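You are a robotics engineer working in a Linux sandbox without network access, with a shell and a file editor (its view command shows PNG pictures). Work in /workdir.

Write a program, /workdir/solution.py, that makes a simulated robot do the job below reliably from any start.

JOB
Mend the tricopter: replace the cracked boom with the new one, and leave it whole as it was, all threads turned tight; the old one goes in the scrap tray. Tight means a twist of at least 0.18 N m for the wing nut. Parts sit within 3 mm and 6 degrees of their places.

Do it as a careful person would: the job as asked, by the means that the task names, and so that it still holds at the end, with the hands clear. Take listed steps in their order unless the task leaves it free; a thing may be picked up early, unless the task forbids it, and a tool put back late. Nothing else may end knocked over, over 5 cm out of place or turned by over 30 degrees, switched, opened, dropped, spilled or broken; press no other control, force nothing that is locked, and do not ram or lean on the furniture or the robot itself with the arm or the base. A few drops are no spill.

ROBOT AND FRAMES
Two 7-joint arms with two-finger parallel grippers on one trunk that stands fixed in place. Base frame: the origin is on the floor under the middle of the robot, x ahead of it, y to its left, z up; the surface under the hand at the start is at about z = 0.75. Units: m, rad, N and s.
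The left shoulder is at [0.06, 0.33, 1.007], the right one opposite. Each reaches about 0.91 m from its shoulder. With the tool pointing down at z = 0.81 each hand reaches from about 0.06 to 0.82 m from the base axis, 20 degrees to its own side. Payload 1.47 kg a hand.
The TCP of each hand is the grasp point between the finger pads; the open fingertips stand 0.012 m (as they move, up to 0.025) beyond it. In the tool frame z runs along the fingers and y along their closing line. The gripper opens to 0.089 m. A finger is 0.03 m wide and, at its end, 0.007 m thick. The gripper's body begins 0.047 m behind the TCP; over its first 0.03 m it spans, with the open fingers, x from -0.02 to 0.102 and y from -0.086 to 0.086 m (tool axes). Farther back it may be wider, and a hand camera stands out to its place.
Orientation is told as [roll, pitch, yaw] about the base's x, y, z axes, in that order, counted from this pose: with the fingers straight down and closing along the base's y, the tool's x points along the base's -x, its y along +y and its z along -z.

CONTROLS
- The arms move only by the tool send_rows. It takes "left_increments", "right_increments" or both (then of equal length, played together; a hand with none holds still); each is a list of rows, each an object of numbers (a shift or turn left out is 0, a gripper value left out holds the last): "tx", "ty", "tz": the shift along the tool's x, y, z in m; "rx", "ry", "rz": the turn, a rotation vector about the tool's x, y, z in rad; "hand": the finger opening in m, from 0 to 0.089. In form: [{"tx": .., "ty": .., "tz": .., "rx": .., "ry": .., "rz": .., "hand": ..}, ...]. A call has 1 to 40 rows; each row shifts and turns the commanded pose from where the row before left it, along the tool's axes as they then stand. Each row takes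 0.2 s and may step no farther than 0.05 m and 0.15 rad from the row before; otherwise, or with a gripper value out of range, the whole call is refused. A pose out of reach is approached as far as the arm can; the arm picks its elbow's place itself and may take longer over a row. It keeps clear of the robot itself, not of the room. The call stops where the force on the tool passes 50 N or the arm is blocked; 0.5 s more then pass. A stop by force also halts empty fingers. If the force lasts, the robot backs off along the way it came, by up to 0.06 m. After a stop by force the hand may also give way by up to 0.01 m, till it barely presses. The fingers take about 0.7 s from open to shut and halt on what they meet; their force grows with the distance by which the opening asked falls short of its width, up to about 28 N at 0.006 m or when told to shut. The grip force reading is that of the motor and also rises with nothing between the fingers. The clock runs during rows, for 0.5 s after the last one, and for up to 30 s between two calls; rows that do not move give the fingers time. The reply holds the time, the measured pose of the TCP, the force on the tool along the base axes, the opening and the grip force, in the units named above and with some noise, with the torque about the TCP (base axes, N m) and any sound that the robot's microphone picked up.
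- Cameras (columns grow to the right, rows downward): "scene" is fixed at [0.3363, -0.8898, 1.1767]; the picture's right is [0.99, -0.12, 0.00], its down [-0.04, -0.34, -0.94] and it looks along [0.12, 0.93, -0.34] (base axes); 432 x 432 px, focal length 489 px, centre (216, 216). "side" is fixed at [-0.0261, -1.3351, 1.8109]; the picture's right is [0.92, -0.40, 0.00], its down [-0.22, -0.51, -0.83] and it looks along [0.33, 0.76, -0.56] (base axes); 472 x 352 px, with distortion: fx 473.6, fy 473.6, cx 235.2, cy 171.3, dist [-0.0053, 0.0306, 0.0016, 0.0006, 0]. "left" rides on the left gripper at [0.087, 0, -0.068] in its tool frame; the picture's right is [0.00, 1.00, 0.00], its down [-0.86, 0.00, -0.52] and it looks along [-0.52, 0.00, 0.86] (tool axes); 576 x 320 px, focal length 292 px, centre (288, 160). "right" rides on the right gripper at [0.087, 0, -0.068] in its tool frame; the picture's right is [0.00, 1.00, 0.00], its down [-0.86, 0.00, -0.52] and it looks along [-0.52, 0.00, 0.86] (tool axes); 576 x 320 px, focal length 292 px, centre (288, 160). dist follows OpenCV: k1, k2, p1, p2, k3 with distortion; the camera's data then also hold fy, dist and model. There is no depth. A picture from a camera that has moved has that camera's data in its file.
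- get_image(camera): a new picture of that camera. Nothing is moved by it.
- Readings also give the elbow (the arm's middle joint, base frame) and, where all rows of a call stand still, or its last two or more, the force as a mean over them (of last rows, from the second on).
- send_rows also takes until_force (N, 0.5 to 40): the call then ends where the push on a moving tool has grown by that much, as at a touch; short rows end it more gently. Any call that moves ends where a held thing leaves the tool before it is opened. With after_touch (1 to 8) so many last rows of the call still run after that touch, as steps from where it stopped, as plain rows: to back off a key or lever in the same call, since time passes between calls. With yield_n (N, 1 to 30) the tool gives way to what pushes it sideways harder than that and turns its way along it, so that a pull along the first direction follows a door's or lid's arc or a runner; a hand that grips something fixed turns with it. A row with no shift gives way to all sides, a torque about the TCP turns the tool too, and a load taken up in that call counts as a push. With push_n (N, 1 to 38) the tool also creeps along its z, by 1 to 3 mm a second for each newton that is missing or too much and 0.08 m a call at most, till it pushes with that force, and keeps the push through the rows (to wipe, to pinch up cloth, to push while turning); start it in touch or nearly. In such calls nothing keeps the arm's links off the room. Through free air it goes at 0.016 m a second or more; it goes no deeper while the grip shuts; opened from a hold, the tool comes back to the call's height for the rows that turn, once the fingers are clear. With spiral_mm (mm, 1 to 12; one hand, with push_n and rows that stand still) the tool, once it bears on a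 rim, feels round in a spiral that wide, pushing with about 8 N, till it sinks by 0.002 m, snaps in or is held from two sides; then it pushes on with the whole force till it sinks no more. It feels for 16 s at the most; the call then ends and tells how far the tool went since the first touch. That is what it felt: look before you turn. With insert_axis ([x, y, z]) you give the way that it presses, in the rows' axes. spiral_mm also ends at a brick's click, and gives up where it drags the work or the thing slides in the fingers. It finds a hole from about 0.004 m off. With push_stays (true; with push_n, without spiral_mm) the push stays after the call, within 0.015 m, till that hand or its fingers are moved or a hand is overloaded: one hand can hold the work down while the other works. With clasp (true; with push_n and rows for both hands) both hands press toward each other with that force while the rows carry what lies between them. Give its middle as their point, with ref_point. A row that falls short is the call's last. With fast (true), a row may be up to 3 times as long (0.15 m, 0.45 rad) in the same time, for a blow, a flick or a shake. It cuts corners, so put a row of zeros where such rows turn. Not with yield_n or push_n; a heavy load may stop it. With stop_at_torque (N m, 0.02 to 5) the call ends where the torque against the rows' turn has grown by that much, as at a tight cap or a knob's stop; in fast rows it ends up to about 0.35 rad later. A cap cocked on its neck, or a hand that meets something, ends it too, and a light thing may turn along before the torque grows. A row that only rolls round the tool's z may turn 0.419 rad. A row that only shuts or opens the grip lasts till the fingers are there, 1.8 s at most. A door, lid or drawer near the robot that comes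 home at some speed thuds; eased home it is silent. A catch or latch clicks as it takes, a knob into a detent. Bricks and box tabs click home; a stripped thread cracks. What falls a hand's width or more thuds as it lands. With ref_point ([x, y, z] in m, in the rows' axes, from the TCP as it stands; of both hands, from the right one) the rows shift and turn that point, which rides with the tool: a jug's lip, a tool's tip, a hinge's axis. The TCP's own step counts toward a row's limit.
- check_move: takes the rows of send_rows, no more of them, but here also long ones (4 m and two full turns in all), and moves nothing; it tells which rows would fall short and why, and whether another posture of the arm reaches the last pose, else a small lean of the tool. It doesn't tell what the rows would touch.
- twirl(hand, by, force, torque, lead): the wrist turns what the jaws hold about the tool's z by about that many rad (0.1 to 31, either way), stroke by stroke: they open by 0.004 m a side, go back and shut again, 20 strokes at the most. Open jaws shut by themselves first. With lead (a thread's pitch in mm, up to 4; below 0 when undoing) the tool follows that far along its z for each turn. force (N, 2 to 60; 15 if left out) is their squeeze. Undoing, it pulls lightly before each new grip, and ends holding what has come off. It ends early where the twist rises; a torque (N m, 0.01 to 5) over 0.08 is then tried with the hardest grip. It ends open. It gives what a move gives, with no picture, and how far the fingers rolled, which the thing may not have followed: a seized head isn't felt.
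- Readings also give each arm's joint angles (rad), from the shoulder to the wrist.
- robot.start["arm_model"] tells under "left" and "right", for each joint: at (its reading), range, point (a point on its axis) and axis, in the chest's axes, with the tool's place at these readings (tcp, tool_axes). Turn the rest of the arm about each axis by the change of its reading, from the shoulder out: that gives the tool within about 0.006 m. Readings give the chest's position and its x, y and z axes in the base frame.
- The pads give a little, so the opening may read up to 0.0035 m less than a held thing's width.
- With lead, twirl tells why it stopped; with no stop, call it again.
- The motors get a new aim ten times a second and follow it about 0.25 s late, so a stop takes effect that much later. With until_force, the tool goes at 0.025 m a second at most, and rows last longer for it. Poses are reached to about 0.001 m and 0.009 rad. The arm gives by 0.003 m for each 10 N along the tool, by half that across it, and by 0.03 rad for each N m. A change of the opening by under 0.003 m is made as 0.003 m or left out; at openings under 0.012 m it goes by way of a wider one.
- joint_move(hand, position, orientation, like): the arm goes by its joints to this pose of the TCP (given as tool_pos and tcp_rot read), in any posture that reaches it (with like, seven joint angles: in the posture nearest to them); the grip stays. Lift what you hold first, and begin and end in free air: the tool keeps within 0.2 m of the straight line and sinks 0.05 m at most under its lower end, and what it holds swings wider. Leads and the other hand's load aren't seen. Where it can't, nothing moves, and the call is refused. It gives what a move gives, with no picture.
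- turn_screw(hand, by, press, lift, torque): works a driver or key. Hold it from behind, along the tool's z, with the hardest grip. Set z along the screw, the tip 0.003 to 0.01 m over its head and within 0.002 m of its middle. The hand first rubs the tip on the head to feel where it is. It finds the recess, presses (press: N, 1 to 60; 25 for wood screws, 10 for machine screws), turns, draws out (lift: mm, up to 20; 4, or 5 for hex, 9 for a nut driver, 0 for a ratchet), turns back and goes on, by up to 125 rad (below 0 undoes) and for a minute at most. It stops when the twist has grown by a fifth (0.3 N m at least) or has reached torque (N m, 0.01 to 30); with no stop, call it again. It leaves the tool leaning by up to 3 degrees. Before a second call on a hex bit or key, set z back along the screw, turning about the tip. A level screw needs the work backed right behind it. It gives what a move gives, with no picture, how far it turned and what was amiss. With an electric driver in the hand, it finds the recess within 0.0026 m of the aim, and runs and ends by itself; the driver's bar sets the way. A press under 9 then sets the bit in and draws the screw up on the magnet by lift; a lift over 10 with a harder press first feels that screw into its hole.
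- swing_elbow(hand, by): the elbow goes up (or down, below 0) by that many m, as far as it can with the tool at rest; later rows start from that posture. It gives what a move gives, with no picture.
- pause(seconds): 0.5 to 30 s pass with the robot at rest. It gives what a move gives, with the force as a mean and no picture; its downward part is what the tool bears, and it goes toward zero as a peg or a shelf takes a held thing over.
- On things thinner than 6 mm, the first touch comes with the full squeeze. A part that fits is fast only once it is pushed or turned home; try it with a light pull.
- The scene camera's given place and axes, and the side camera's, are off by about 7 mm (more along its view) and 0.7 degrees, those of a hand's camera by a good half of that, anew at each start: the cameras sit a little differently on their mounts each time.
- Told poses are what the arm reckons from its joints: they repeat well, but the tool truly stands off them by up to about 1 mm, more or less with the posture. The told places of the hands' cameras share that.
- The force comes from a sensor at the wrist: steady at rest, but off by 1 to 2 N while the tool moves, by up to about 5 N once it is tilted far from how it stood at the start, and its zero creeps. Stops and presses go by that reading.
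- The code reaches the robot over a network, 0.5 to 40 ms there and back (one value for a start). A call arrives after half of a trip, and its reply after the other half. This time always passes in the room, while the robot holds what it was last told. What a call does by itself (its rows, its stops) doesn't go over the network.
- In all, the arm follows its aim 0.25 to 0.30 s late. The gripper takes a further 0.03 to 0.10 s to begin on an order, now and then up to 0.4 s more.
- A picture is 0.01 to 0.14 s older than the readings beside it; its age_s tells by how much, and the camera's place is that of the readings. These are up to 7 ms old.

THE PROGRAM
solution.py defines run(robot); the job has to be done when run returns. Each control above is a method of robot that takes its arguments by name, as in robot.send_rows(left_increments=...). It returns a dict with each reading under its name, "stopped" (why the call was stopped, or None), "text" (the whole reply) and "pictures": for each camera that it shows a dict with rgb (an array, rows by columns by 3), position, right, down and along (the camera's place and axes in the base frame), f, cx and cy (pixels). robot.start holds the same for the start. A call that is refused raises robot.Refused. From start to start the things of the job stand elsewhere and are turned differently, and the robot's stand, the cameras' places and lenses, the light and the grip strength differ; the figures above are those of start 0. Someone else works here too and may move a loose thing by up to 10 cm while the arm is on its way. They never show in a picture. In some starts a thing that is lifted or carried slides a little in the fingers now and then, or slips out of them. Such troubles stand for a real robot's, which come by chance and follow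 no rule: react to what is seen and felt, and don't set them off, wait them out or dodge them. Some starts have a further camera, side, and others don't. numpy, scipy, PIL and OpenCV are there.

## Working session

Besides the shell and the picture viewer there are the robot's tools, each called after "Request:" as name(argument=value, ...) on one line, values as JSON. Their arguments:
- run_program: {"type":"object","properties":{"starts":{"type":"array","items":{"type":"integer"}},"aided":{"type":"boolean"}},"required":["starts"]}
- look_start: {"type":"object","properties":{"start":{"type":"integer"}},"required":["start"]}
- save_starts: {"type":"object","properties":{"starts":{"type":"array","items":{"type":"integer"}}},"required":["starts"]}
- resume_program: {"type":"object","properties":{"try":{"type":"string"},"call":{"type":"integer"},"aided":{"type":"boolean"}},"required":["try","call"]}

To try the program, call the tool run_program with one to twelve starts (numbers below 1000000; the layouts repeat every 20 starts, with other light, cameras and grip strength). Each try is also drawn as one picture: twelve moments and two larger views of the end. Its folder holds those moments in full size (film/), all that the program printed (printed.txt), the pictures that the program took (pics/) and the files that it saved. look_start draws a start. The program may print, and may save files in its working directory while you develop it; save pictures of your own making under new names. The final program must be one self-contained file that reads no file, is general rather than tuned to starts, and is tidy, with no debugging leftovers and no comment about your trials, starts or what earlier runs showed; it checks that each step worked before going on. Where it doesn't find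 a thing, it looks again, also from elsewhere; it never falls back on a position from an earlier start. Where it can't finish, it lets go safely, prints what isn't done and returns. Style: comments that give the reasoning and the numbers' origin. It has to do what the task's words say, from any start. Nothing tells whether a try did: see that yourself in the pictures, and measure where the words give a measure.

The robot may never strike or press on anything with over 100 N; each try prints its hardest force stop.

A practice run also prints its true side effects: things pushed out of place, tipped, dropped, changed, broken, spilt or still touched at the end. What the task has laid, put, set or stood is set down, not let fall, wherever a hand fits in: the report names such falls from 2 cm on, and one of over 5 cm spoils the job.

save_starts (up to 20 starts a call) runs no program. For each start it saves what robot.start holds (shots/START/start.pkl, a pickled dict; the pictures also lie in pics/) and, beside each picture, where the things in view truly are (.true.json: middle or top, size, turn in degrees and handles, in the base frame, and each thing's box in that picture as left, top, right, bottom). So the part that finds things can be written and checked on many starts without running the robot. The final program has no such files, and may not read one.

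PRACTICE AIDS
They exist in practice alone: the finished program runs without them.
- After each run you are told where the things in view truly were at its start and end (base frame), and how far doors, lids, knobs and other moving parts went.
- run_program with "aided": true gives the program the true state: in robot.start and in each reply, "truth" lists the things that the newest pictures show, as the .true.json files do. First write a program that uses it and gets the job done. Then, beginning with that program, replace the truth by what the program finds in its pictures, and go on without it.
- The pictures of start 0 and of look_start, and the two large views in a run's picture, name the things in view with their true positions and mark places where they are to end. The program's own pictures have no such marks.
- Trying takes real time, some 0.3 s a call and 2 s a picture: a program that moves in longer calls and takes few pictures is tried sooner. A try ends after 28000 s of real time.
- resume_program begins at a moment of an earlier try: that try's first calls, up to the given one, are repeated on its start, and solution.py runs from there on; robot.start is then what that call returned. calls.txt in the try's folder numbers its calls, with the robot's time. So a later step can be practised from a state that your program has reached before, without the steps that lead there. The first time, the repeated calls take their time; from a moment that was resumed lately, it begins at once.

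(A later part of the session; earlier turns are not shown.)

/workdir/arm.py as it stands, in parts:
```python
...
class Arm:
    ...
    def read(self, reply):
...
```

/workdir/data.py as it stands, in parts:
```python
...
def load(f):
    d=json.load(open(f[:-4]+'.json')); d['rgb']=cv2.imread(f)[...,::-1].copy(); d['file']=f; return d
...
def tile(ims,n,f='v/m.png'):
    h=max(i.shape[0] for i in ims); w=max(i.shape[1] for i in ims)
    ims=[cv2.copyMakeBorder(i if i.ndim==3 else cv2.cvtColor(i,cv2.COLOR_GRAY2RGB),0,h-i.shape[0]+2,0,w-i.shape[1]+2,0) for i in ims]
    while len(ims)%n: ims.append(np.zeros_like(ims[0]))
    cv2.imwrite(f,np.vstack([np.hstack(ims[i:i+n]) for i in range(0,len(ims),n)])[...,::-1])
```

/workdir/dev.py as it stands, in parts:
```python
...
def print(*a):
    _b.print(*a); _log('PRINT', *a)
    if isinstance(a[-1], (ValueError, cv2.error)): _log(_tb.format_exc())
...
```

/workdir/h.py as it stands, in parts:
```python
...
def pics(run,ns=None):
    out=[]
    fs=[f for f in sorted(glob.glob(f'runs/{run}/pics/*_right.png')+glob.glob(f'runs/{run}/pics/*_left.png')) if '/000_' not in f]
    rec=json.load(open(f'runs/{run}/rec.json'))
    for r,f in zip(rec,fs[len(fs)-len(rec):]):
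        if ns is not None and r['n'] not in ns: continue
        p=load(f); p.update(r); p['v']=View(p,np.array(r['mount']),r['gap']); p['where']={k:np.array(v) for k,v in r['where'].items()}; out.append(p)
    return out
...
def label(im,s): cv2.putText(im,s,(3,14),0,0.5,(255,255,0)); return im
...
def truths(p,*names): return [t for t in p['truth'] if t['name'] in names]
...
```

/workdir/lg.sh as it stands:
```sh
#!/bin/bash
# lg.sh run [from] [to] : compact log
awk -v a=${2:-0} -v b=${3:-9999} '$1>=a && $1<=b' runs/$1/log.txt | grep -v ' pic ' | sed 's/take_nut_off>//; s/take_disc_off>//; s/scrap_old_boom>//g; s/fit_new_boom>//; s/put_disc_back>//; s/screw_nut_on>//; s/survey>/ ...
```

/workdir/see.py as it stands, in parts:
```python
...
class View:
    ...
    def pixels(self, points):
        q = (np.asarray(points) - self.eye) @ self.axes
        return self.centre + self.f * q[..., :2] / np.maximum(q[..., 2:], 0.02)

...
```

```bash
cd /workdir && W=165 ./lg.sh 043_start22 108 125 | head -40; echo ...; W=165 ./lg.sh 043_start22 218 280
```

```text
108 174 r park 9 p [0.3647,0.0955,0.8427] y -2.191 q7 0.204 F [0.0,-0.3,0.0] T 0.0 g 0.0041 
110 176 r park>set_down 24 p [0.3652,0.0955,0.8251] y -2.191 q7 0.112 F [-0.1,-0.4,0.1] T 0.0 g 0.0 STOP stopped in row 4 (right hand): the held 
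110 176 PRINT Trying again: it slipped out of the fingers
112 178 r recover 1 p [0.3652,0.0954,0.8251] y -2.191 q7 0.112 F [-0.1,-0.42,0.18] T 0.0 g 0.0299 
113 179 r recover 4 p [0.3651,0.0952,0.8858] y -2.189 q7 0.079 F [0.0,-0.5,-0.2] T 0.0 g 0.0299 
115 183 r unscrew>pinch_nut>nut_on_stud>over_hub 12 p [0.5056,-0.0725,0.8554] y 2.468 q7 1.197 F [-0.3,0.2,0.4] T 0.0 g 0.0299 
117 184 hub [ 0.5057 -0.0732 0.7505] -134.5 err [-0. 0.5] 0.5 tilt 0 z [0.75,0.788]
117 184 nut rise None
118 184 spy wing nut None truth [0.342 0.059 0.761] tilt 180 z [0.75,0.771]
119 186 r sight>search>around 2 p [0.5055,-0.073,0.8755] y 2.472 q7 1.196 F [-0.3,-0.4,0.0] T -0.02 g 0.0299 
120 188 r sight>search>around 6 p [0.3698,0.0759,0.9605] y 1.746 q7 2.33 F [-0.3,-0.4,0.3] T -0.01 g 0.0792 
122 189 spy wing nut (([0.3401,0.0618,0.7505]),73.9,(1.0)) err [-1.9 2.8] 17.9 tilt 180 z [0.75,0.771]
123 193 r disc_on_stud>over_hub 14 p [0.5059,-0.0726,0.8556] y -2.618 q7 0.042 F [-0.2,-0.2,0.1] T 0.0 g 0.0792 
125 194 hub [ 0.5059 -0.073 0.7505] -134.6 err [0.1 0.7] 0.4 tilt 0 z [0.75,0.788]
125 194 spy clamp disc (([ 0.506 ,-0.0725, 0.7685]),135.4,(1.0)) err [-0. 0.5] 0.4 tilt 0 z [0.768,0.78]
...
218 326 r disc_on_stud>over_hub 5 p [0.5051,-0.0728,0.8553] y -2.375 q7 -0.157 F [-0.2,-0.5,-0.1] T -0.01 g 0.0745 
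219 327 r disc_on_stud>over_hub 2 p [0.5055,-0.073,0.8553] y -2.618 q7 0.075 F [-0.2,-0.4,-0.1] T 0.0 g 0.0745 
220 327 hub [ 0.5055 -0.0724 0.7505] -134.9 err [-0.3 0.3] 0.1 tilt 0 z [0.75,0.788]
220 327 spy clamp disc (([ 0.5056,-0.0722, 0.7685]),134.1,(1.0)) err [-0.4 0.8] 0.1 tilt 0 z [0.768,0.78]
221 328 r start_nut>fetch>reach_for 2 p [0.4647,-0.0395,0.8558] y -2.524 q7 0.082 F [0.0,-0.7,-0.5] T -0.01 g 0.0745 
222 329 r start_nut>fetch>reach_for 3 p [0.4654,-0.0395,0.8559] y -2.18 q7 -0.248 F [-0.2,-0.7,-0.2] T -0.02 g 0.0745 
223 330 r start_nut>fetch>reach_for 5 p [0.3404,0.0624,0.8552] y -1.856 q7 -0.222 F [0.2,-0.7,-0.4] T -0.01 g 0.0299 
225 331 spy wing nut None truth [0.342 0.059 0.761] tilt 180 z [0.75,0.771]
226 332 r start_nut>fetch>reach_for>sight>search>around 2 p [0.3407,0.0627,0.8758] y -1.857 q7 -0.244 F [0.0,0.0,0.0] T -0.02 g 0.0299 
227 336 r start_nut>fetch>reach_for>sight>search>around 15 p [0.321,0.0593,0.9603] y 0.154 q7 -2.313 F [0.0,-0.3,-0.3] T -0.03 g 0.0799 
229 337 spy wing nut (([0.3443,0.0604,0.7505]),39.6,(1.0)) err [2.3 1.4] -16.4 tilt 180 z [0.75,0.771]
230 342 r start_nut>fetch>reach_for 19 p [0.3449,0.061,0.8556] y -2.455 q7 0.349 F [0.0,-0.5,0.0] T -0.02 g 0.0299 
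232 343 spy wing nut None truth [0.342 0.059 0.761] tilt 180 z [0.75,0.771]
233 344 r start_nut>fetch>reach_for>sight>search>around 2 p [0.3442,0.0612,0.8764] y -2.452 q7 0.328 F [-0.1,-0.5,-0.2] T -0.01 g 0.0299 
234 348 r start_nut>fetch>reach_for>sight>search>around 16 p [0.3483,0.0408,0.9611] y 1.726 q7 2.327 F [0.2,-0.6,-0.1] T -0.01 g 0.0802 
236 348 spy wing nut (([0.341 ,0.0622,0.7505]),69.7,(1.0)) err [-1. 3.2] 13.7 tilt 180 z [0.75,0.771]
237 353 r start_nut>fetch>reach_for 19 p [0.3414,0.063,0.8553] y -1.928 q7 -0.159 F [-0.2,-0.5,0.2] T 0.0 g 0.0303 
239 354 spy wing nut None truth [0.342 0.059 0.761] tilt 180 z [0.75,0.771]
240 355 r start_nut>fetch>reach_for>sight>search>around 2 p [0.3411,0.0631,0.8752] y -1.932 q7 -0.176 F [0.0,-0.5,-0.1] T -0.02 g 0.0303 
241 359 r start_nut>fetch>reach_for>sight>search>around 15 p [0.3213,0.0599,0.9609] y 0.155 q7 -2.311 F [-0.1,-0.2,0.3] T 0.0 g 0.0799 
243 360 spy wing nut (([0.3442,0.0603,0.7505]),40.8,(1.0)) err [2.2 1.3] -15.2 tilt 180 z [0.75,0.771]
244 365 r start_nut>fetch>reach_for 19 p [0.3445,0.0609,0.8558] y -2.433 q7 0.323 F [-0.1,-0.4,0.2] T -0.01 g 0.0296 
246 366 spy wing nut None truth [0.342 0.059 0.761] tilt 180 z [0.75,0.771]
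247 367 r start_nut>fetch>reach_for>sight>search>around 2 p [0.3442,0.0606,0.8751] y -2.433 q7 0.307 F [0.0,-0.4,-0.2] T -0.01 g 0.0296 
248 371 r start_nut>fetch>reach_for>sight>search>around 16 p [0.3486,0.0413,0.9609] y 1.723 q7 2.33 F [0.2,-0.5,-0.5] T -0.02 g 0.0799 
250 372 spy wing nut (([0.3414,0.0625,0.7505]),68.6,(1.0)) err [-0.6 3.5] 12.6 tilt 180 z [0.75,0.771]
251 376 r start_nut>fetch>reach_for 19 p [0.3414,0.0634,0.8556] y -1.948 q7 -0.14 F [0.0,-0.5,0.1] T -0.01 g 0.0299 
253 377 spy wing nut None truth [0.342 0.059 0.761] tilt 180 z [0.75,0.771]
254 379 r start_nut>fetch>reach_for>sight>search>around 2 p [0.3416,0.0631,0.8756] y -1.951 q7 -0.155 F [-0.2,-0.5,-0.4] T 0.0 g 0.0299 
255 382 r start_nut>fetch>reach_for>sight>search>around 16 p [0.3219,0.0602,0.9604] y 0.152 q7 -2.309 F [0.0,-0.4,-0.2] T -0.02 g 0.0796 
257 383 spy wing nut (([0.3441,0.0606,0.7505]),42.3,(1.0)) err [2.1 1.6] -13.7 tilt 180 z [0.75,0.771]
258 388 r start_nut>fetch>reach_for 19 p [0.345,0.0615,0.8556] y -2.403 q7 0.295 F [0.0,-0.6,0.0] T -0.01 g 0.0299 
260 389 spy wing nut None truth [0.342 0.059 0.761] tilt 180 z [0.75,0.771]
261 391 r start_nut>fetch>reach_for>sight>search>around 2 p [0.3446,0.0614,0.8756] y -2.405 q7 0.279 F [0.3,-0.6,0.0] T -0.01 g 0.0299 
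262 394 r start_nut>fetch>reach_for>sight>search>around 16 p [0.3478,0.0415,0.9611] y 1.728 q7 2.327 F [0.0,-0.5,-0.1] T -0.01 g 0.0792 
264 395 spy wing nut (([0.341 ,0.0625,0.7505]),70.9,(1.0)) err [-1. 3.5] 14.9 tilt 180 z [0.75,0.771]
265 400 r start_nut>fetch>reach_for 19 p [0.3409,0.0637,0.8553] y -1.904 q7 -0.185 F [-0.1,-0.1,0.2] T 0.01 g 0.0299 
267 401 spy wing nut None truth [0.342 0.059 0.761] tilt 180 z [0.75,0.771]
268 402 r start_nut>fetch>reach_for>sight>search>around 2 p [0.3415,0.0632,0.8754] y -1.907 q7 -0.202 F [-0.2,-0.7,0.1] T -0.01 g 0.0299 
269 406 r start_nut>fetch>reach_for>sight>search>around 15 p [0.3216,0.0601,0.9607] y 0.162 q7 -2.316 F [-0.1,-1.1,0.3] T -0.01 g 0.0796 
271 406 spy wing nut (([0.3441,0.0608,0.7505]),41.4,(1.0)) err [2.1 1.8] -14.6 tilt 180 z [0.75,0.771]
272 412 r start_nut>fetch>reach_for 19 p [0.3442,0.0612,0.8551] y -2.426 q7 0.319 F [-0.1,-0.1,-0.4] T -0.01 g 0.0303 
274 413 spy wing nut None truth [0.342 0.059 0.761] tilt 180 z [0.75,0.771]
275 414 r start_nut>fetch>reach_for>sight>search>around 2 p [0.3442,0.0616,0.8756] y -2.423 q7 0.298 F [0.0,-0.6,-0.1] T -0.02 g 0.0303 
276 418 r start_nut>fetch>reach_for>sight>search>around 16 p [0.3479,0.0412,0.9602] y 1.73 q7 2.323 F [-0.1,-0.6,-0.3] T -0.01 g 0.0799 
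278 419 spy wing nut (([0.3411,0.0625,0.7505]),70.9,(1.0)) err [-0.9 3.5] 14.9 tilt 180 z [0.75,0.771]
278 419 PRINT Trying again: the wing nut could not be gripped
```

```bash
cd /workdir && W=165 ./lg.sh 043_start18 148 172; echo ...; W=165 ./lg.sh 043_start18 252 282; echo; W=165 ./lg.sh 043_start28 116 128;  W=165 ./lg.sh 043_start28 215 268
```

```text
148 227 l across_tray 2 p [0.5329,0.0937,0.8347] y 2.854 q7 0.185 F [-0.4,-0.4,-0.8] T 0.01 g 0.042 Ey 0.264 
149 228 l across_tray 4 p [0.5328,0.0937,0.8347] y 2.854 q7 0.185 F [-0.43,-0.36,-0.63] T 0.01 g 0.0 Ey 0.264 
149 228 INJECTED old boom
149 228 PRINT Trying again: it slipped out of the fingers (injected)
152 231 l recover 1 p [0.5328,0.0937,0.8347] y 2.854 q7 0.185 F [-0.43,-0.33,-0.6] T 0.0 g 0.03 Ey 0.264 
153 233 l recover 3 p [0.5329,0.094,0.8847] y 2.854 q7 0.182 F [-0.4,-0.5,-0.6] T 0.01 g 0.03 Ey 0.2731 
154 234 l fetch>reach_for 1 p [0.5324,0.0942,0.8542] y 2.854 q7 0.183 F [-0.2,-0.3,-0.5] T 0.0 g 0.036 Ey 0.2679 
155 234 spy old boom None truth [0.5854 0.0798 0.772 ] tilt 65 z [0.743,0.802]
156 235 l fetch>reach_for>sight>search>around 2 p [0.5323,0.0944,0.8748] y 2.854 q7 0.183 F [-0.3,-0.4,-1.1] T 0.0 g 0.036 Ey 0.272 
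157 239 l fetch>reach_for>sight>search>around 16 p [0.5197,0.1158,0.9597] y -1.257 q7 2.306 F [-0.6,-0.4,-0.6] T 0.01 g 0.0804 Ey 0.2881 
159 240 spy old boom None truth [0.5854 0.0798 0.772 ] tilt 65 z [0.743,0.802]
160 243 l fetch>reach_for>sight>search>around 12 p [0.5445,0.1027,0.9596] y -2.806 q7 0.768 F [-0.6,-0.4,-0.7] T 0.01 g 0.0804 Ey 0.2791 
162 244 spy old boom None truth [0.5854 0.0798 0.772 ] tilt 65 z [0.743,0.802]
163 247 l fetch>reach_for>sight>search>around 12 p [0.5316,0.0773,0.9595] y 1.875 q7 -0.764 F [-0.4,-0.2,-0.8] T 0.0 g 0.0804 Ey 0.278 
165 248 spy old boom None truth [0.5854 0.0798 0.772 ] tilt 65 z [0.743,0.802]
166 251 l fetch>reach_for>sight>search>around 12 p [0.507,0.0895,0.9592] y 0.325 q7 -2.304 F [-0.6,-0.7,-0.8] T 0.0 g 0.0804 Ey 0.293 
168 252 spy old boom None truth [0.5854 0.0798 0.772 ] tilt 65 z [0.743,0.802]
168 252 rescue old boom False
169 254 l fetch>reach_for>sight>search>all_over 1 p [0.507,0.0901,0.9597] y 0.328 q7 -2.302 F [-0.49,-0.4,-0.87] T 0.0 g 0.0804 Ey 0.293 
170 256 l fetch>reach_for>sight>search>all_over 4 p [0.5304,0.235,0.999] y 0.742 q7 -2.201 F [-0.3,-0.3,-0.9] T 0.01 g 0.0804 Ey 0.3191 
172 257 spy old boom None truth [0.5854 0.0798 0.772 ] tilt 65 z [0.743,0.802]
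...
252 357 spy old boom None truth [0.5854 0.0798 0.772 ] tilt 65 z [0.743,0.802]
252 357 PRINT Trying again: the old boom is nowhere to be seen
255 361 l fetch>reach_for 6 p [0.5341,0.0929,0.8545] y 2.852 q7 0.204 F [-0.6,-0.3,-0.7] T 0.01 g 0.0355 Ey 0.2741 
257 362 spy old boom None truth [0.5854 0.0798 0.772 ] tilt 65 z [0.743,0.802]
258 364 l fetch>reach_for>sight>search>around 2 p [0.5334,0.0933,0.8745] y 2.85 q7 0.201 F [-0.3,-0.4,-0.8] T 0.01 g 0.0355 Ey 0.2771 
259 367 l fetch>reach_for>sight>search>around 16 p [0.5208,0.1147,0.9592] y -1.255 q7 2.318 F [-0.6,-0.3,-1.0] T 0.02 g 0.0804 Ey 0.2892 
261 368 spy old boom None truth [0.5854 0.0798 0.772 ] tilt 65 z [0.743,0.802]
262 372 l fetch>reach_for>sight>search>around 12 p [0.5461,0.102,0.9596] y -2.81 q7 0.775 F [-0.4,-0.5,-0.3] T 0.0 g 0.0804 Ey 0.2831 
264 372 spy old boom None truth [0.5854 0.0798 0.772 ] tilt 65 z [0.743,0.802]
265 376 l fetch>reach_for>sight>search>around 12 p [0.5325,0.0766,0.9596] y 1.873 q7 -0.74 F [-0.3,0.0,-1.0] T 0.0 g 0.0804 Ey 0.2851 
267 377 spy old boom None truth [0.5854 0.0798 0.772 ] tilt 65 z [0.743,0.802]
268 380 l fetch>reach_for>sight>search>around 12 p [0.5077,0.0893,0.9593] y 0.328 q7 -2.285 F [-0.7,-0.4,-0.9] T 0.01 g 0.0804 Ey 0.2981 
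270 381 spy old boom None truth [0.5854 0.0798 0.772 ] tilt 65 z [0.743,0.802]
271 388 l fetch>reach_for>sight>search>rescue 28 p [0.5654,0.061,0.8549] y -2.098 q7 1.473 F [0.0,0.0,-0.5] T 0.01 g 0.0341 Ey 0.233 
273 390 l fetch>reach_for>sight>search>rescue 1 p [0.5643,0.0616,0.8546] y -2.096 q7 1.473 F [-0.5,-0.3,-0.8] T 0.0 g 0.0341 Ey 0.234 
274 391 l fetch>reach_for>sight>search>rescue 4 p [0.5643,0.0616,0.8546] y -2.096 q7 1.473 F [-0.41,-0.25,-0.93] T 0.0 g 0.0341 Ey 0.234 
275 395 l fetch>reach_for>sight>search>rescue 14 p [0.5641,0.0619,0.7897] y -2.096 q7 1.468 F [-0.4,-0.1,-0.7] T 0.01 g 0.0341 Ey 0.2198 
276 397 l fetch>reach_for>sight>search>rescue 7 p [0.5641,0.062,0.7893] y -2.096 q7 1.466 F [-0.59,-0.44,-0.42] T 0.01 g 0.0 Ey 0.2198 
277 397 l fetch>reach_for>sight>search>rescue 5 p [0.5641,0.062,0.7893] y -2.096 q7 1.466 F [-0.6,-0.2,-0.8] T 0.01 g 0.0 Ey 0.2198 STOP stopped in row 1 (left hand)
277 397 PRINT Trying again: the hand was stopped: stopped in row 1 (left hand): the held thing left the tool; the commanded pose is now the measured one
280 401 l recover 1 p [0.5641,0.0619,0.7896] y -2.098 q7 1.466 F [-0.42,-0.52,-0.21] T 0.01 g 0.03 Ey 0.2198 
281 402 l recover 5 p [0.5643,0.062,0.8845] y -2.098 q7 1.485 F [-0.5,-0.2,-0.9] T 0.01 g 0.03 Ey 0.2389 
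281 402 PRINT Not done: lay the cracked boom in the scrap tray; fit the new boom; put the clamp disc back; screw the wing nut on; turn the clamp disc as it was; tigh
282 404 l joint finish>withdraw [0.3782,0.2981,1.2001] E [-0.015,0.299,1.2932] [-0.24 -0.45 0.22 1.78 0.1 1.79 1.37] 

116 188 r park 7 p [0.6156,-0.2063,0.8299] y -2.902 q7 0.068 F [0.1,0.4,-0.5] T -0.01 g 0.0848 
117 190 r park 4 p [0.6156,-0.2062,0.83] y -2.902 q7 0.068 F [0.2,0.39,-0.3] T 0.0 g 0.0435 
117 190 INJECTED clamp disc
117 190 PRINT Trying again: it slipped out of the fingers (injected)
119 192 r recover 1 p [0.6156,-0.2062,0.83] y -2.902 q7 0.068 F [0.22,0.41,-0.31] T -0.01 g 0.0556 
120 193 r recover 3 p [0.6145,-0.2064,0.8834] y -2.903 q7 0.049 F [0.2,0.1,-0.5] T -0.01 g 0.0556 
122 196 r disc_on_stud>over_hub 4 p [0.5796,-0.0748,0.8546] y -2.682 q7 0.108 F [0.1,0.3,-0.2] T -0.01 g 0.0556 
124 197 hub [ 0.5792 -0.0733 0.7489] -90.6 err [-0.8 0.3] 0.4 tilt 0 z [0.75,0.788]
124 197 spy clamp disc None truth [ 0.597 -0.218 0.777] tilt 61 z [0.74,0.814]
125 199 r disc_on_stud>over_hub 6 p [0.5789,-0.0732,0.8543] y 2.8 q7 0.859 F [0.1,0.4,-0.3] T -0.01 g 0.0556 
127 200 hub [ 0.579 -0.0732 0.7489] -90.6 err [-1. 0.3] 0.4 tilt 0 z [0.75,0.788]
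127 200 spy clamp disc None truth [ 0.597 -0.218 0.777] tilt 61 z [0.74,0.814]
128 202 r disc_on_stud>over_hub 6 p [0.579,-0.0729,0.8544] y 2.004 q7 1.602 F [0.1,0.2,-0.2] T 0.0 g 0.0556 
215 327 r fetch>reach_for>sight>search>around 17 p [0.5731,-0.2063,0.9592] y -0.574 q7 -2.309 F [0.2,1.1,-0.4] T 0.0 g 0.0799 
217 328 spy clamp disc None truth [ 0.606 -0.224 0.777] tilt 90 z [0.739,0.816]
218 331 r fetch>reach_for>sight>search>around 12 p [0.6006,-0.2003,0.9591] y -2.128 q7 -0.78 F [0.2,-0.2,0.2] T -0.01 g 0.0799 
220 332 spy clamp disc None truth [ 0.606 -0.224 0.777] tilt 90 z [0.739,0.816]
221 335 r fetch>reach_for>sight>search>around 12 p [0.6072,-0.2288,0.9592] y 2.553 q7 0.719 F [0.2,0.5,-0.1] T 0.0 g 0.0799 
223 336 spy clamp disc None truth [ 0.606 -0.224 0.777] tilt 90 z [0.739,0.816]
224 339 r fetch>reach_for>sight>search>around 12 p [0.5791,-0.2338,0.9584] y 1.004 q7 2.258 F [0.3,0.3,-0.4] T 0.0 g 0.0799 
226 340 spy clamp disc None truth [ 0.606 -0.224 0.777] tilt 90 z [0.739,0.816]
227 345 r fetch>reach_for>sight>search>rescue 20 p [0.6176,-0.2109,0.8543] y -2.614 q7 -0.332 F [-0.1,0.1,-0.3] T 0.0 g 0.04 
229 346 r fetch>reach_for>sight>search>rescue 1 p [0.6185,-0.2103,0.8533] y -2.616 q7 -0.332 F [0.3,0.5,-0.3] T 0.0 g 0.04 
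230 348 r fetch>reach_for>sight>search>rescue 4 p [0.6184,-0.2103,0.8534] y -2.616 q7 -0.332 F [0.19,0.32,-0.29] T 0.0 g 0.04 
231 351 r fetch>reach_for>sight>search>rescue 16 p [0.6184,-0.2103,0.7821] y -2.616 q7 -0.335 F [0.1,0.1,-0.4] T -0.01 g 0.04 
232 354 r fetch>reach_for>sight>search>rescue 8 p [0.6183,-0.2101,0.7827] y -2.616 q7 -0.335 F [0.17,0.24,-0.25] T -0.01 g 0.0119 
233 355 r fetch>reach_for>sight>search>rescue 5 p [0.6181,-0.2102,0.7907] y -2.616 q7 -0.335 F [0.0,0.4,-0.4] T -0.01 g 0.0119 
234 356 r fetch>reach_for>sight>search>rescue 4 p [0.618,-0.2102,0.7904] y -2.616 q7 -0.335 F [0.01,0.4,-0.48] T -0.01 g 0.0119 
235 360 r fetch>reach_for>sight>search>rescue 16 p [0.6183,-0.21,0.8689] y -2.616 q7 -0.328 F [0.1,0.3,-0.7] T -0.01 g 0.0119 
236 362 r fetch>reach_for>sight>search>rescue 4 p [0.641,-0.2927,0.8686] y -2.617 q7 -0.483 F [0.1,0.3,-0.3] T 0.01 g 0.0119 
238 371 r fetch>reach_for>sight>search>rescue 40 p [0.6416,-0.2922,0.7846] y -2.618 q7 -0.485 F [0.1,0.3,-0.6] T 0.0 g 0.0119 
239 373 r fetch>reach_for>sight>search>rescue 11 p [0.6421,-0.292,0.7827] y -2.618 q7 -0.485 F [0.3,0.4,0.1] T 0.0 g 0.0119 STOP stopped in row 6 (right hand): the f
240 374 r fetch>reach_for>sight>search>rescue 1 p [0.642,-0.292,0.7827] y -2.618 q7 -0.485 F [0.21,0.37,-0.13] T 0.0 g 0.0392 
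240 374 rescue clamp disc True
241 376 r fetch>reach_for>sight>search>around 7 p [0.6413,-0.2925,0.8742] y -2.618 q7 -0.476 F [0.3,0.2,-0.5] T 0.0 g 0.0392 
242 379 r fetch>reach_for>sight>search>around 14 p [0.6143,-0.2924,0.9596] y -0.747 q7 -2.281 F [0.2,0.2,-0.2] T 0.0 g 0.0791 
244 380 spy clamp disc None truth [ 0.627 -0.302 0.778] tilt 90 z [0.739,0.817]
245 383 r fetch>reach_for>sight>search>around 12 p [0.643,-0.2909,0.9586] y -2.298 q7 -0.771 F [-0.1,0.3,-0.4] T 0.0 g 0.0791 
247 384 spy clamp disc None truth [ 0.627 -0.302 0.778] tilt 90 z [0.739,0.817]
248 387 r fetch>reach_for>sight>search>around 12 p [0.6441,-0.3193,0.9585] y 2.386 q7 0.723 F [0.3,0.2,-0.3] T 0.0 g 0.0791 
250 388 spy clamp disc None truth [ 0.627 -0.302 0.778] tilt 90 z [0.739,0.817]
251 391 r fetch>reach_for>sight>search>around 12 p [0.6162,-0.3209,0.9585] y 0.834 q7 2.229 F [-0.7,0.3,-0.2] T 0.0 g 0.0791 
253 392 spy clamp disc None truth [ 0.627 -0.302 0.778] tilt 90 z [0.739,0.817]
254 397 r fetch>reach_for>sight>search>rescue 21 p [0.6259,-0.3026,0.8539] y -2.618 q7 -0.482 F [0.1,0.1,-0.6] T -0.01 g 0.0305 
256 399 r fetch>reach_for>sight>search>rescue 1 p [0.6268,-0.3016,0.8542] y -2.613 q7 -0.483 F [0.0,0.2,-0.5] T -0.01 g 0.0305 
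257 400 r fetch>reach_for>sight>search>rescue 4 p [0.6267,-0.3018,0.8541] y -2.613 q7 -0.483 F [0.11,0.18,-0.51] T -0.01 g 0.0305 
258 404 r fetch>reach_for>sight>search>rescue 16 p [0.6276,-0.302,0.784] y -2.613 q7 -0.483 F [0.2,0.2,-0.4] T 0.0 g 0.0305 
259 406 r fetch>reach_for>sight>search>rescue 5 p [0.6275,-0.302,0.7839] y -2.613 q7 -0.483 F [0.11,0.27,-0.35] T 0.0 g 0.0119 
260 407 r fetch>reach_for>sight>search>rescue 5 p [0.627,-0.3018,0.7916] y -2.613 q7 -0.483 F [0.1,0.3,-0.5] T 0.0 g 0.0119 
261 408 r fetch>reach_for>sight>search>rescue 4 p [0.627,-0.3018,0.7916] y -2.613 q7 -0.483 F [0.17,0.26,-0.55] T 0.0 g 0.0119 
262 412 r fetch>reach_for>sight>search>rescue 16 p [0.6268,-0.3023,0.8692] y -2.613 q7 -0.482 F [0.2,0.1,-0.7] T -0.02 g 0.0119 
263 413 r fetch>reach_for>sight>search>rescue 1 p [0.6303,-0.3054,0.8687] y -2.613 q7 -0.489 F [0.1,0.5,-0.4] T -0.01 g 0.0119 
264 422 r fetch>reach_for>sight>search>rescue 40 p [0.6303,-0.3048,0.7845] y -2.613 q7 -0.487 F [0.2,0.3,-0.5] T 0.0 g 0.0119 
265 423 r fetch>reach_for>sight>search>rescue 11 p [0.6309,-0.3047,0.7837] y -2.613 q7 -0.487 F [0.1,0.3,-0.1] T 0.0 g 0.0119 STOP stopped in row 6 (right hand): the
266 424 r fetch>reach_for>sight>search>rescue 1 p [0.6308,-0.3047,0.7836] y -2.613 q7 -0.487 F [0.33,0.28,-0.3] T 0.0 g 0.0305 
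266 424 rescue clamp disc True
267 426 r fetch>reach_for>sight>search>around 7 p [0.6305,-0.3049,0.8736] y -2.613 q7 -0.485 F [0.1,0.4,-0.3] T -0.01 g 0.0305 
268 430 r fetch>reach_for>sight>search>around 14 p [0.6156,-0.2914,0.9598] y -0.743 q7 -2.271 F [0.2,0.1,-0.5] T -0.01 g 0.0799 
```

```bash
cd /workdir && cat data.py | head -40; cat > v2.py <<'EOF'
exec(open('h.py').read())
def crop(p,c,half=45,k=4):
    uv=p['v'].pixels(np.array(c)); x,y=np.round(uv).astype(int)
    im=cv2.copyMakeBorder(np.array(p['rgb']),200,200,200,200,0)[y+200-half:y+200+half,x+200-half:x+200+half]
    return cv2.resize(im,None,fx=k,fy=k,interpolation=cv2.INTER_CUBIC)
ims=[]
for run,ns in (('043_start22',(122,225,229,232,236)),('039_start10',(98,102,112,114,117))):
    for p in pics(run,ns):
        t=truths(p,'wing nut')
        ims.append(label(crop(p,t[0]['centre'],40,3),f"{run[:3]} {p['n']}"))
tile(ims,5)
EOF
python3 v2.py
```

```text
import json,glob,os,numpy as np,cv2,pickle
def load(f):
    d=json.load(open(f[:-4]+'.json')); d['rgb']=cv2.imread(f)[...,::-1].copy(); d['file']=f; return d
def run_pics(run):
    rec=json.load(open(f'runs/{run}/rec.json')); fs=[f for f in sorted(glob.glob(f'runs/{run}/pics/*_right.png')+glob.glob(f'runs/{run}/pics/*_left.png')) if '/000_' not in f]
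    out=[]
    for r,f in zip(rec,fs):
        p=load(f); p.update(rec=r); out.append(p)
    return out
def tile(ims,n,f='v/m.png'):
    h=max(i.shape[0] for i in ims); w=max(i.shape[1] for i in ims)
    ims=[cv2.copyMakeBorder(i if i.ndim==3 else cv2.cvtColor(i,cv2.COLOR_GRAY2RGB),0,h-i.shape[0]+2,0,w-i.shape[1]+2,0) for i in ims]
    while len(ims)%n: ims.append(np.zeros_like(ims[0]))
    cv2.imwrite(f,np.vstack([np.hstack(ims[i:i+n]) for i in range(0,len(ims),n)])[...,::-1])
```

View /workdir/v/m.png

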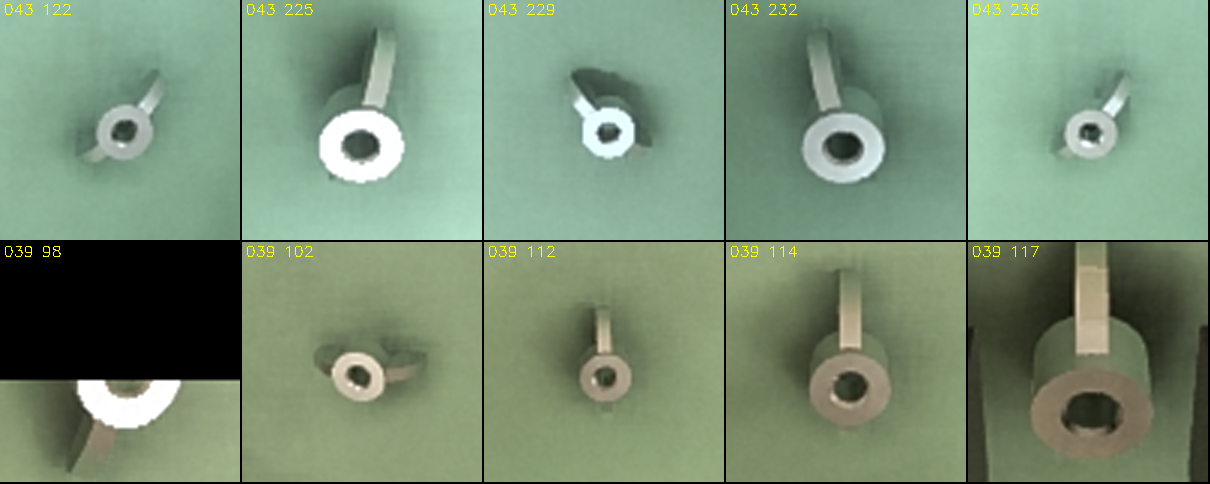

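```bash
cd /workdir && cat > v3.py <<'EOF'
exec(open('v2.py').read().split('ims=[]')[0])
ims=[]
for p in pics('043_start28',(244,247,250,253)):
    ims.append(label(crop(p,truths(p,'clamp disc')[0]['centre'],75,2),f"28 {p['n']}"))
for p in pics('043_start18',(159,162,165,168)):
    ims.append(label(crop(p,(0.55,0.13,0.77),150,1),f"18 {p['n']}"))
for p in pics('043_start23',(240,243,246)):
    ims.append(label(crop(p,(0.55,-0.14,0.77),150,1),f"23 {p['n']}"))
ims.append(label(crop(p,(0.76,-0.2,0.76),150,1),f"23 false"))
tile(ims,4)
EOF
python3 v3.py
```

```text
(no output)
```

View /workdir/v/m.png

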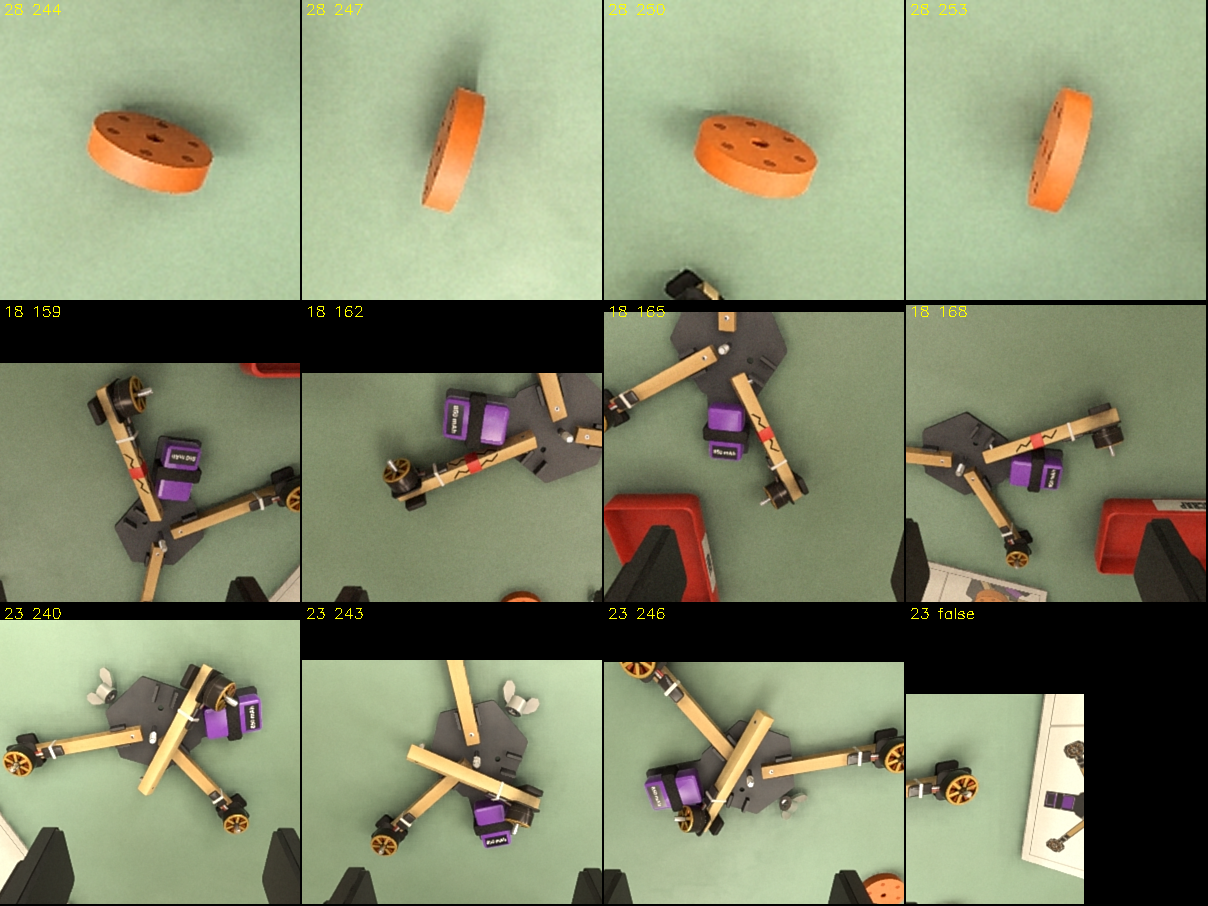

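```bash
cd /workdir && cp see.py see_v6.py; cp job.py job_v6.py; cp arm.py arm_v6.py; cat a24.py; cat reg.py; grep -n "rescue" runs/036_start14/log.txt | grep -v ">" | head; grep -n "raised(arm.aim" job.py | cut -c1-150
python3 - <<'EOF'
import json,glob,math
# how often was a loose thing moved by someone else?
for d in sorted(glob.glob('/workdir/runs/0[2-4]*')):
    try: rec=json.load(open(d+'/rec.json'))
    except Exception: continue
    last={}
    for r in rec:
        if not any(r['tag'].startswith(s) for s in('survey','take_nut','take_disc','scrap')): continue
        hub=[t for t in r['truth'] if t['name']=='tricopter hub']
        if 'new boom' in r['where'] and 'hub' in r['where']:
            h=[r['where']['hub'][0][3],r['where']['hub'][1][3]]
            for t in r['truth']:
                if t['name']=='boom' and math.dist(t['centre'][:2],h)>0.1:
                    if 'b' in last and math.dist(last['b'],t['centre'])>0.01: print(d[-12:],r['n'],last['b'],t['centre'])
                    last['b']=t['centre']
EOF
grep -l MOVED runs/0[2-4]*/log.txt | xargs grep MOVED | cut -c1-140
```

```text
exec(open('h.py').read())
def mkjob(run,n,seats):
    P=pics(run); j=Job.__new__(Job); r=[p for p in P if p['n']<=n][-1]; j.where=r['where']; j.z=r['z']; j.seats=seats; j.bare=np.zeros(GRID.shape[:2],bool)
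    for p in P:
        if p['n']<=n: j.note(p['v'])
    A=[p for p in P if p['n']<=n and p['tag'].endswith('around')]
    return j,A[-4:]
_pf=pinch_for
def pinch_for(s,*a):
    global SP; SP=s; return _pf(s,*a)
ims=[]
for run,n,name,seats in eval(sys.argv[1]):
    j,A=mkjob(run,n,seats); t0=time.time(); SP=None
    j.where[name]=A[0]['where'][name]
    _,tips,op=j.locate_askew(name,[p['v'] for p in A])
    tn={'old boom':'cracked boom','new boom':'boom'}.get(name,name)
    print(run,[p['n'] for p in A],name,None if tips is None else (origin(tips),round(math.degrees(yaw_of(tips))),round(op,3),SP.mean(0)),[(t['centre'],t['yaw']) for t in truths(A[-1],tn)][:1],round(time.time()-t0,1))
    for p in A[:3]:
        im=p['rgb'].copy(); v=p['v']
        if SP is not None:
            for u in v.pixels(SP[::7]).astype(int): cv2.circle(im,tuple(u),0,(0,0,255))
        if tips is not None: draw(im,v,tips,[box((-0.015,0.015),(s*op/2,s*(op/2+0.007)),(0,)) for s in (-1,1)])
        ims.append(label(im,f"{run} {p['n']}"))
tile(ims,3)
"""Regression over recorded pictures: python3 reg.py what [pattern]"""
import sys,multiprocessing as mp
exec(open('h.py').read())
if os.environ.get('OLD'): exec(open(os.environ['OLD']).read())
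what=sys.argv[1]; pat=sys.argv[2] if len(sys.argv)>2 else '02[1-9]_*'
def jit(T,n,s=0.002,a=0.03):
    r=np.random.default_rng(n); return nudged(T,r.normal(size=3)*(s,s,a))
def one(run):
    out=[]
    for p in pics(run):
        v=p['v']; key=(run,p['n'])
        for t in p['truth']:
            if t.get('tilt',9)>3: continue
            T=tpose(t); d=np.linalg.norm(v.eye-origin(T)); n=t['name']
            if what=='disc' and n=='clamp disc' and shown(v,T,[DISC])>0.9 and d<0.3 and T[2,3]<0.77:
                f=find_disc(v,T[2,3],*([] if os.environ.get('OLD') else [jit(T,p['n'])])); out.append((key,None if f is None else err(f[0],T,math.pi/3)))
            if what=='hub' and n=='tricopter hub' and shown(v,T,[PLATE])>0.7 and d<0.22:
                f=fit_hub(v,jit(T,p['n'],0.001,0.02)); out.append((key,None if f is None else err(f,T)))
            if what=='nut' and n=='wing nut' and T[2,3]<0.752 and shown(v,T,[NUT])>0.99 and d<0.3:
                for prior in (jit(T,p['n'],0.001),None):
                    f=find_nut(v,0.75,prior); out.append((key+(prior is None,round(d,2)),None if f is None else err(f,T,math.pi)))
            if what=='rivet' and 'boom' in n and t['foot_top_z'][0]<0.752 and d<0.2 and v.share(v.open,place(T,ring(0.008,0.018,8)))>0.99 and not any(x['name']=='clamp disc' and apart(x['centre'],origin(T))<0.04 for x in p['truth']) and ('fetch' in p['tag'] or 'rivet' in p['tag'] or 'park' in p['tag']):
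                f=fit_boom(v,jit(T,p['n'])); out.append((key,None if f is None else err(f,T)))
            if what=='boom' and n=='boom' and t['foot_top_z'][0]<0.752 and shown(v,T,BOOM)>0.95 and d<0.5 and 'hub' in p['where'] and apart(origin(T),origin(p['where']['hub']))>0.05:
                f=[x for x in find_booms(v,0.75,lambda q:apart(q,origin(T))<0.13) if x[0]>0.68]; out.append((key+(round(d,2),),None if not f else err(f[0][1],T)*(0.2,0.2,0.2)))
    return out
if __name__=='__main__':
    runs=[d[5:] for d in sorted(glob.glob('runs/'+pat)) if os.path.exists(d+'/rec.json')]
    with mp.Pool(2) as P: R=sum(P.map(one,runs),[])
    E=np.array([e for _,e in R if e is not None])
    print(what,len(R),'missed',len(R)-len(E),'rms',np.sqrt(np.median(E**2,0)).round(2),'p99',np.percentile(abs(E),99,axis=0).round(1))
    sh=lambda k:' '.join(map(str,k)).replace('_start',':')
    print('missed:',[sh(k) for k,e in R if e is None][:30]); print('bad:',[(sh(k),e.round(1).tolist()) for k,e in R if e is not None and (abs(e)>(2.2,2.2,4 if what!='nut' else 8)).any()][:12])
160:151   239   rescue old boom False
176:170   268   rescue old boom False
191:188   296   rescue old boom False
206:206   324   rescue old boom False
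222:225   353   rescue old boom False
238:244   382   rescue old boom False
263:271   418   rescue old boom False
278:289   445   rescue old boom False
294:308   474   rescue old boom False
310:327   502   rescue old boom False
190:                arm.go(raised(arm.aim, self.z + HOVER + 0.06), 0.02)
198:            arm.go(raised(arm.aim, min(high, self.z + HOVER + 0.02)) if arm.aim[2, 3] < self.z + HOVER else arm.aim, 0.015)
217:                arm.go(raised(arm.aim, self.z + HOVER + 0.02), 0.02)
369:            arm.go(raised(arm.aim, self.z + HOVER + 0.015), 0.005)
380:        arm.go(raised(arm.aim, self.z + CARRY + PARTS[self.held].grip[2, 3]), 0.008)
396:        arm.go(raised(arm.aim, self.z + HOVER), 0.02)
439:        arm.go(raised(arm.aim, self.z + HOVER), 0.03, gap=CLEAR_OF_WINGS)
533:            arm.play(rows + arm.line(raised(arm.aim, base[2, 3] + lift), 0.002) + [{}] * 4)
/027_start35 117 [0.681, -0.014, 0.774] [0.4, -0.154, 0.774]
/027_start35 120 [0.4, -0.154, 0.774] [0.681, -0.014, 0.774]
/032_start21 115 [0.684, -0.387, 0.774] [0.686, -0.476, 0.774]
runs/027_start35/log.txt:117   192 MOVED tricopter hub [0.488, -0.139, 0.769] [0.441, -0.211, 0.769]
runs/036_start11/log.txt:119   197 MOVED tricopter hub [0.684, -0.107, 0.769] [0.727, -0.067, 0.769]
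runs/036_start11/log.txt:153   238 MOVED tricopter hub [0.727, -0.067, 0.769] [0.74, -0.065, 0.769]
runs/043_start0/log.txt:215   339 MOVED tricopter hub [0.411, -0.032, 0.769] [0.422, -0.041, 0.769]
```

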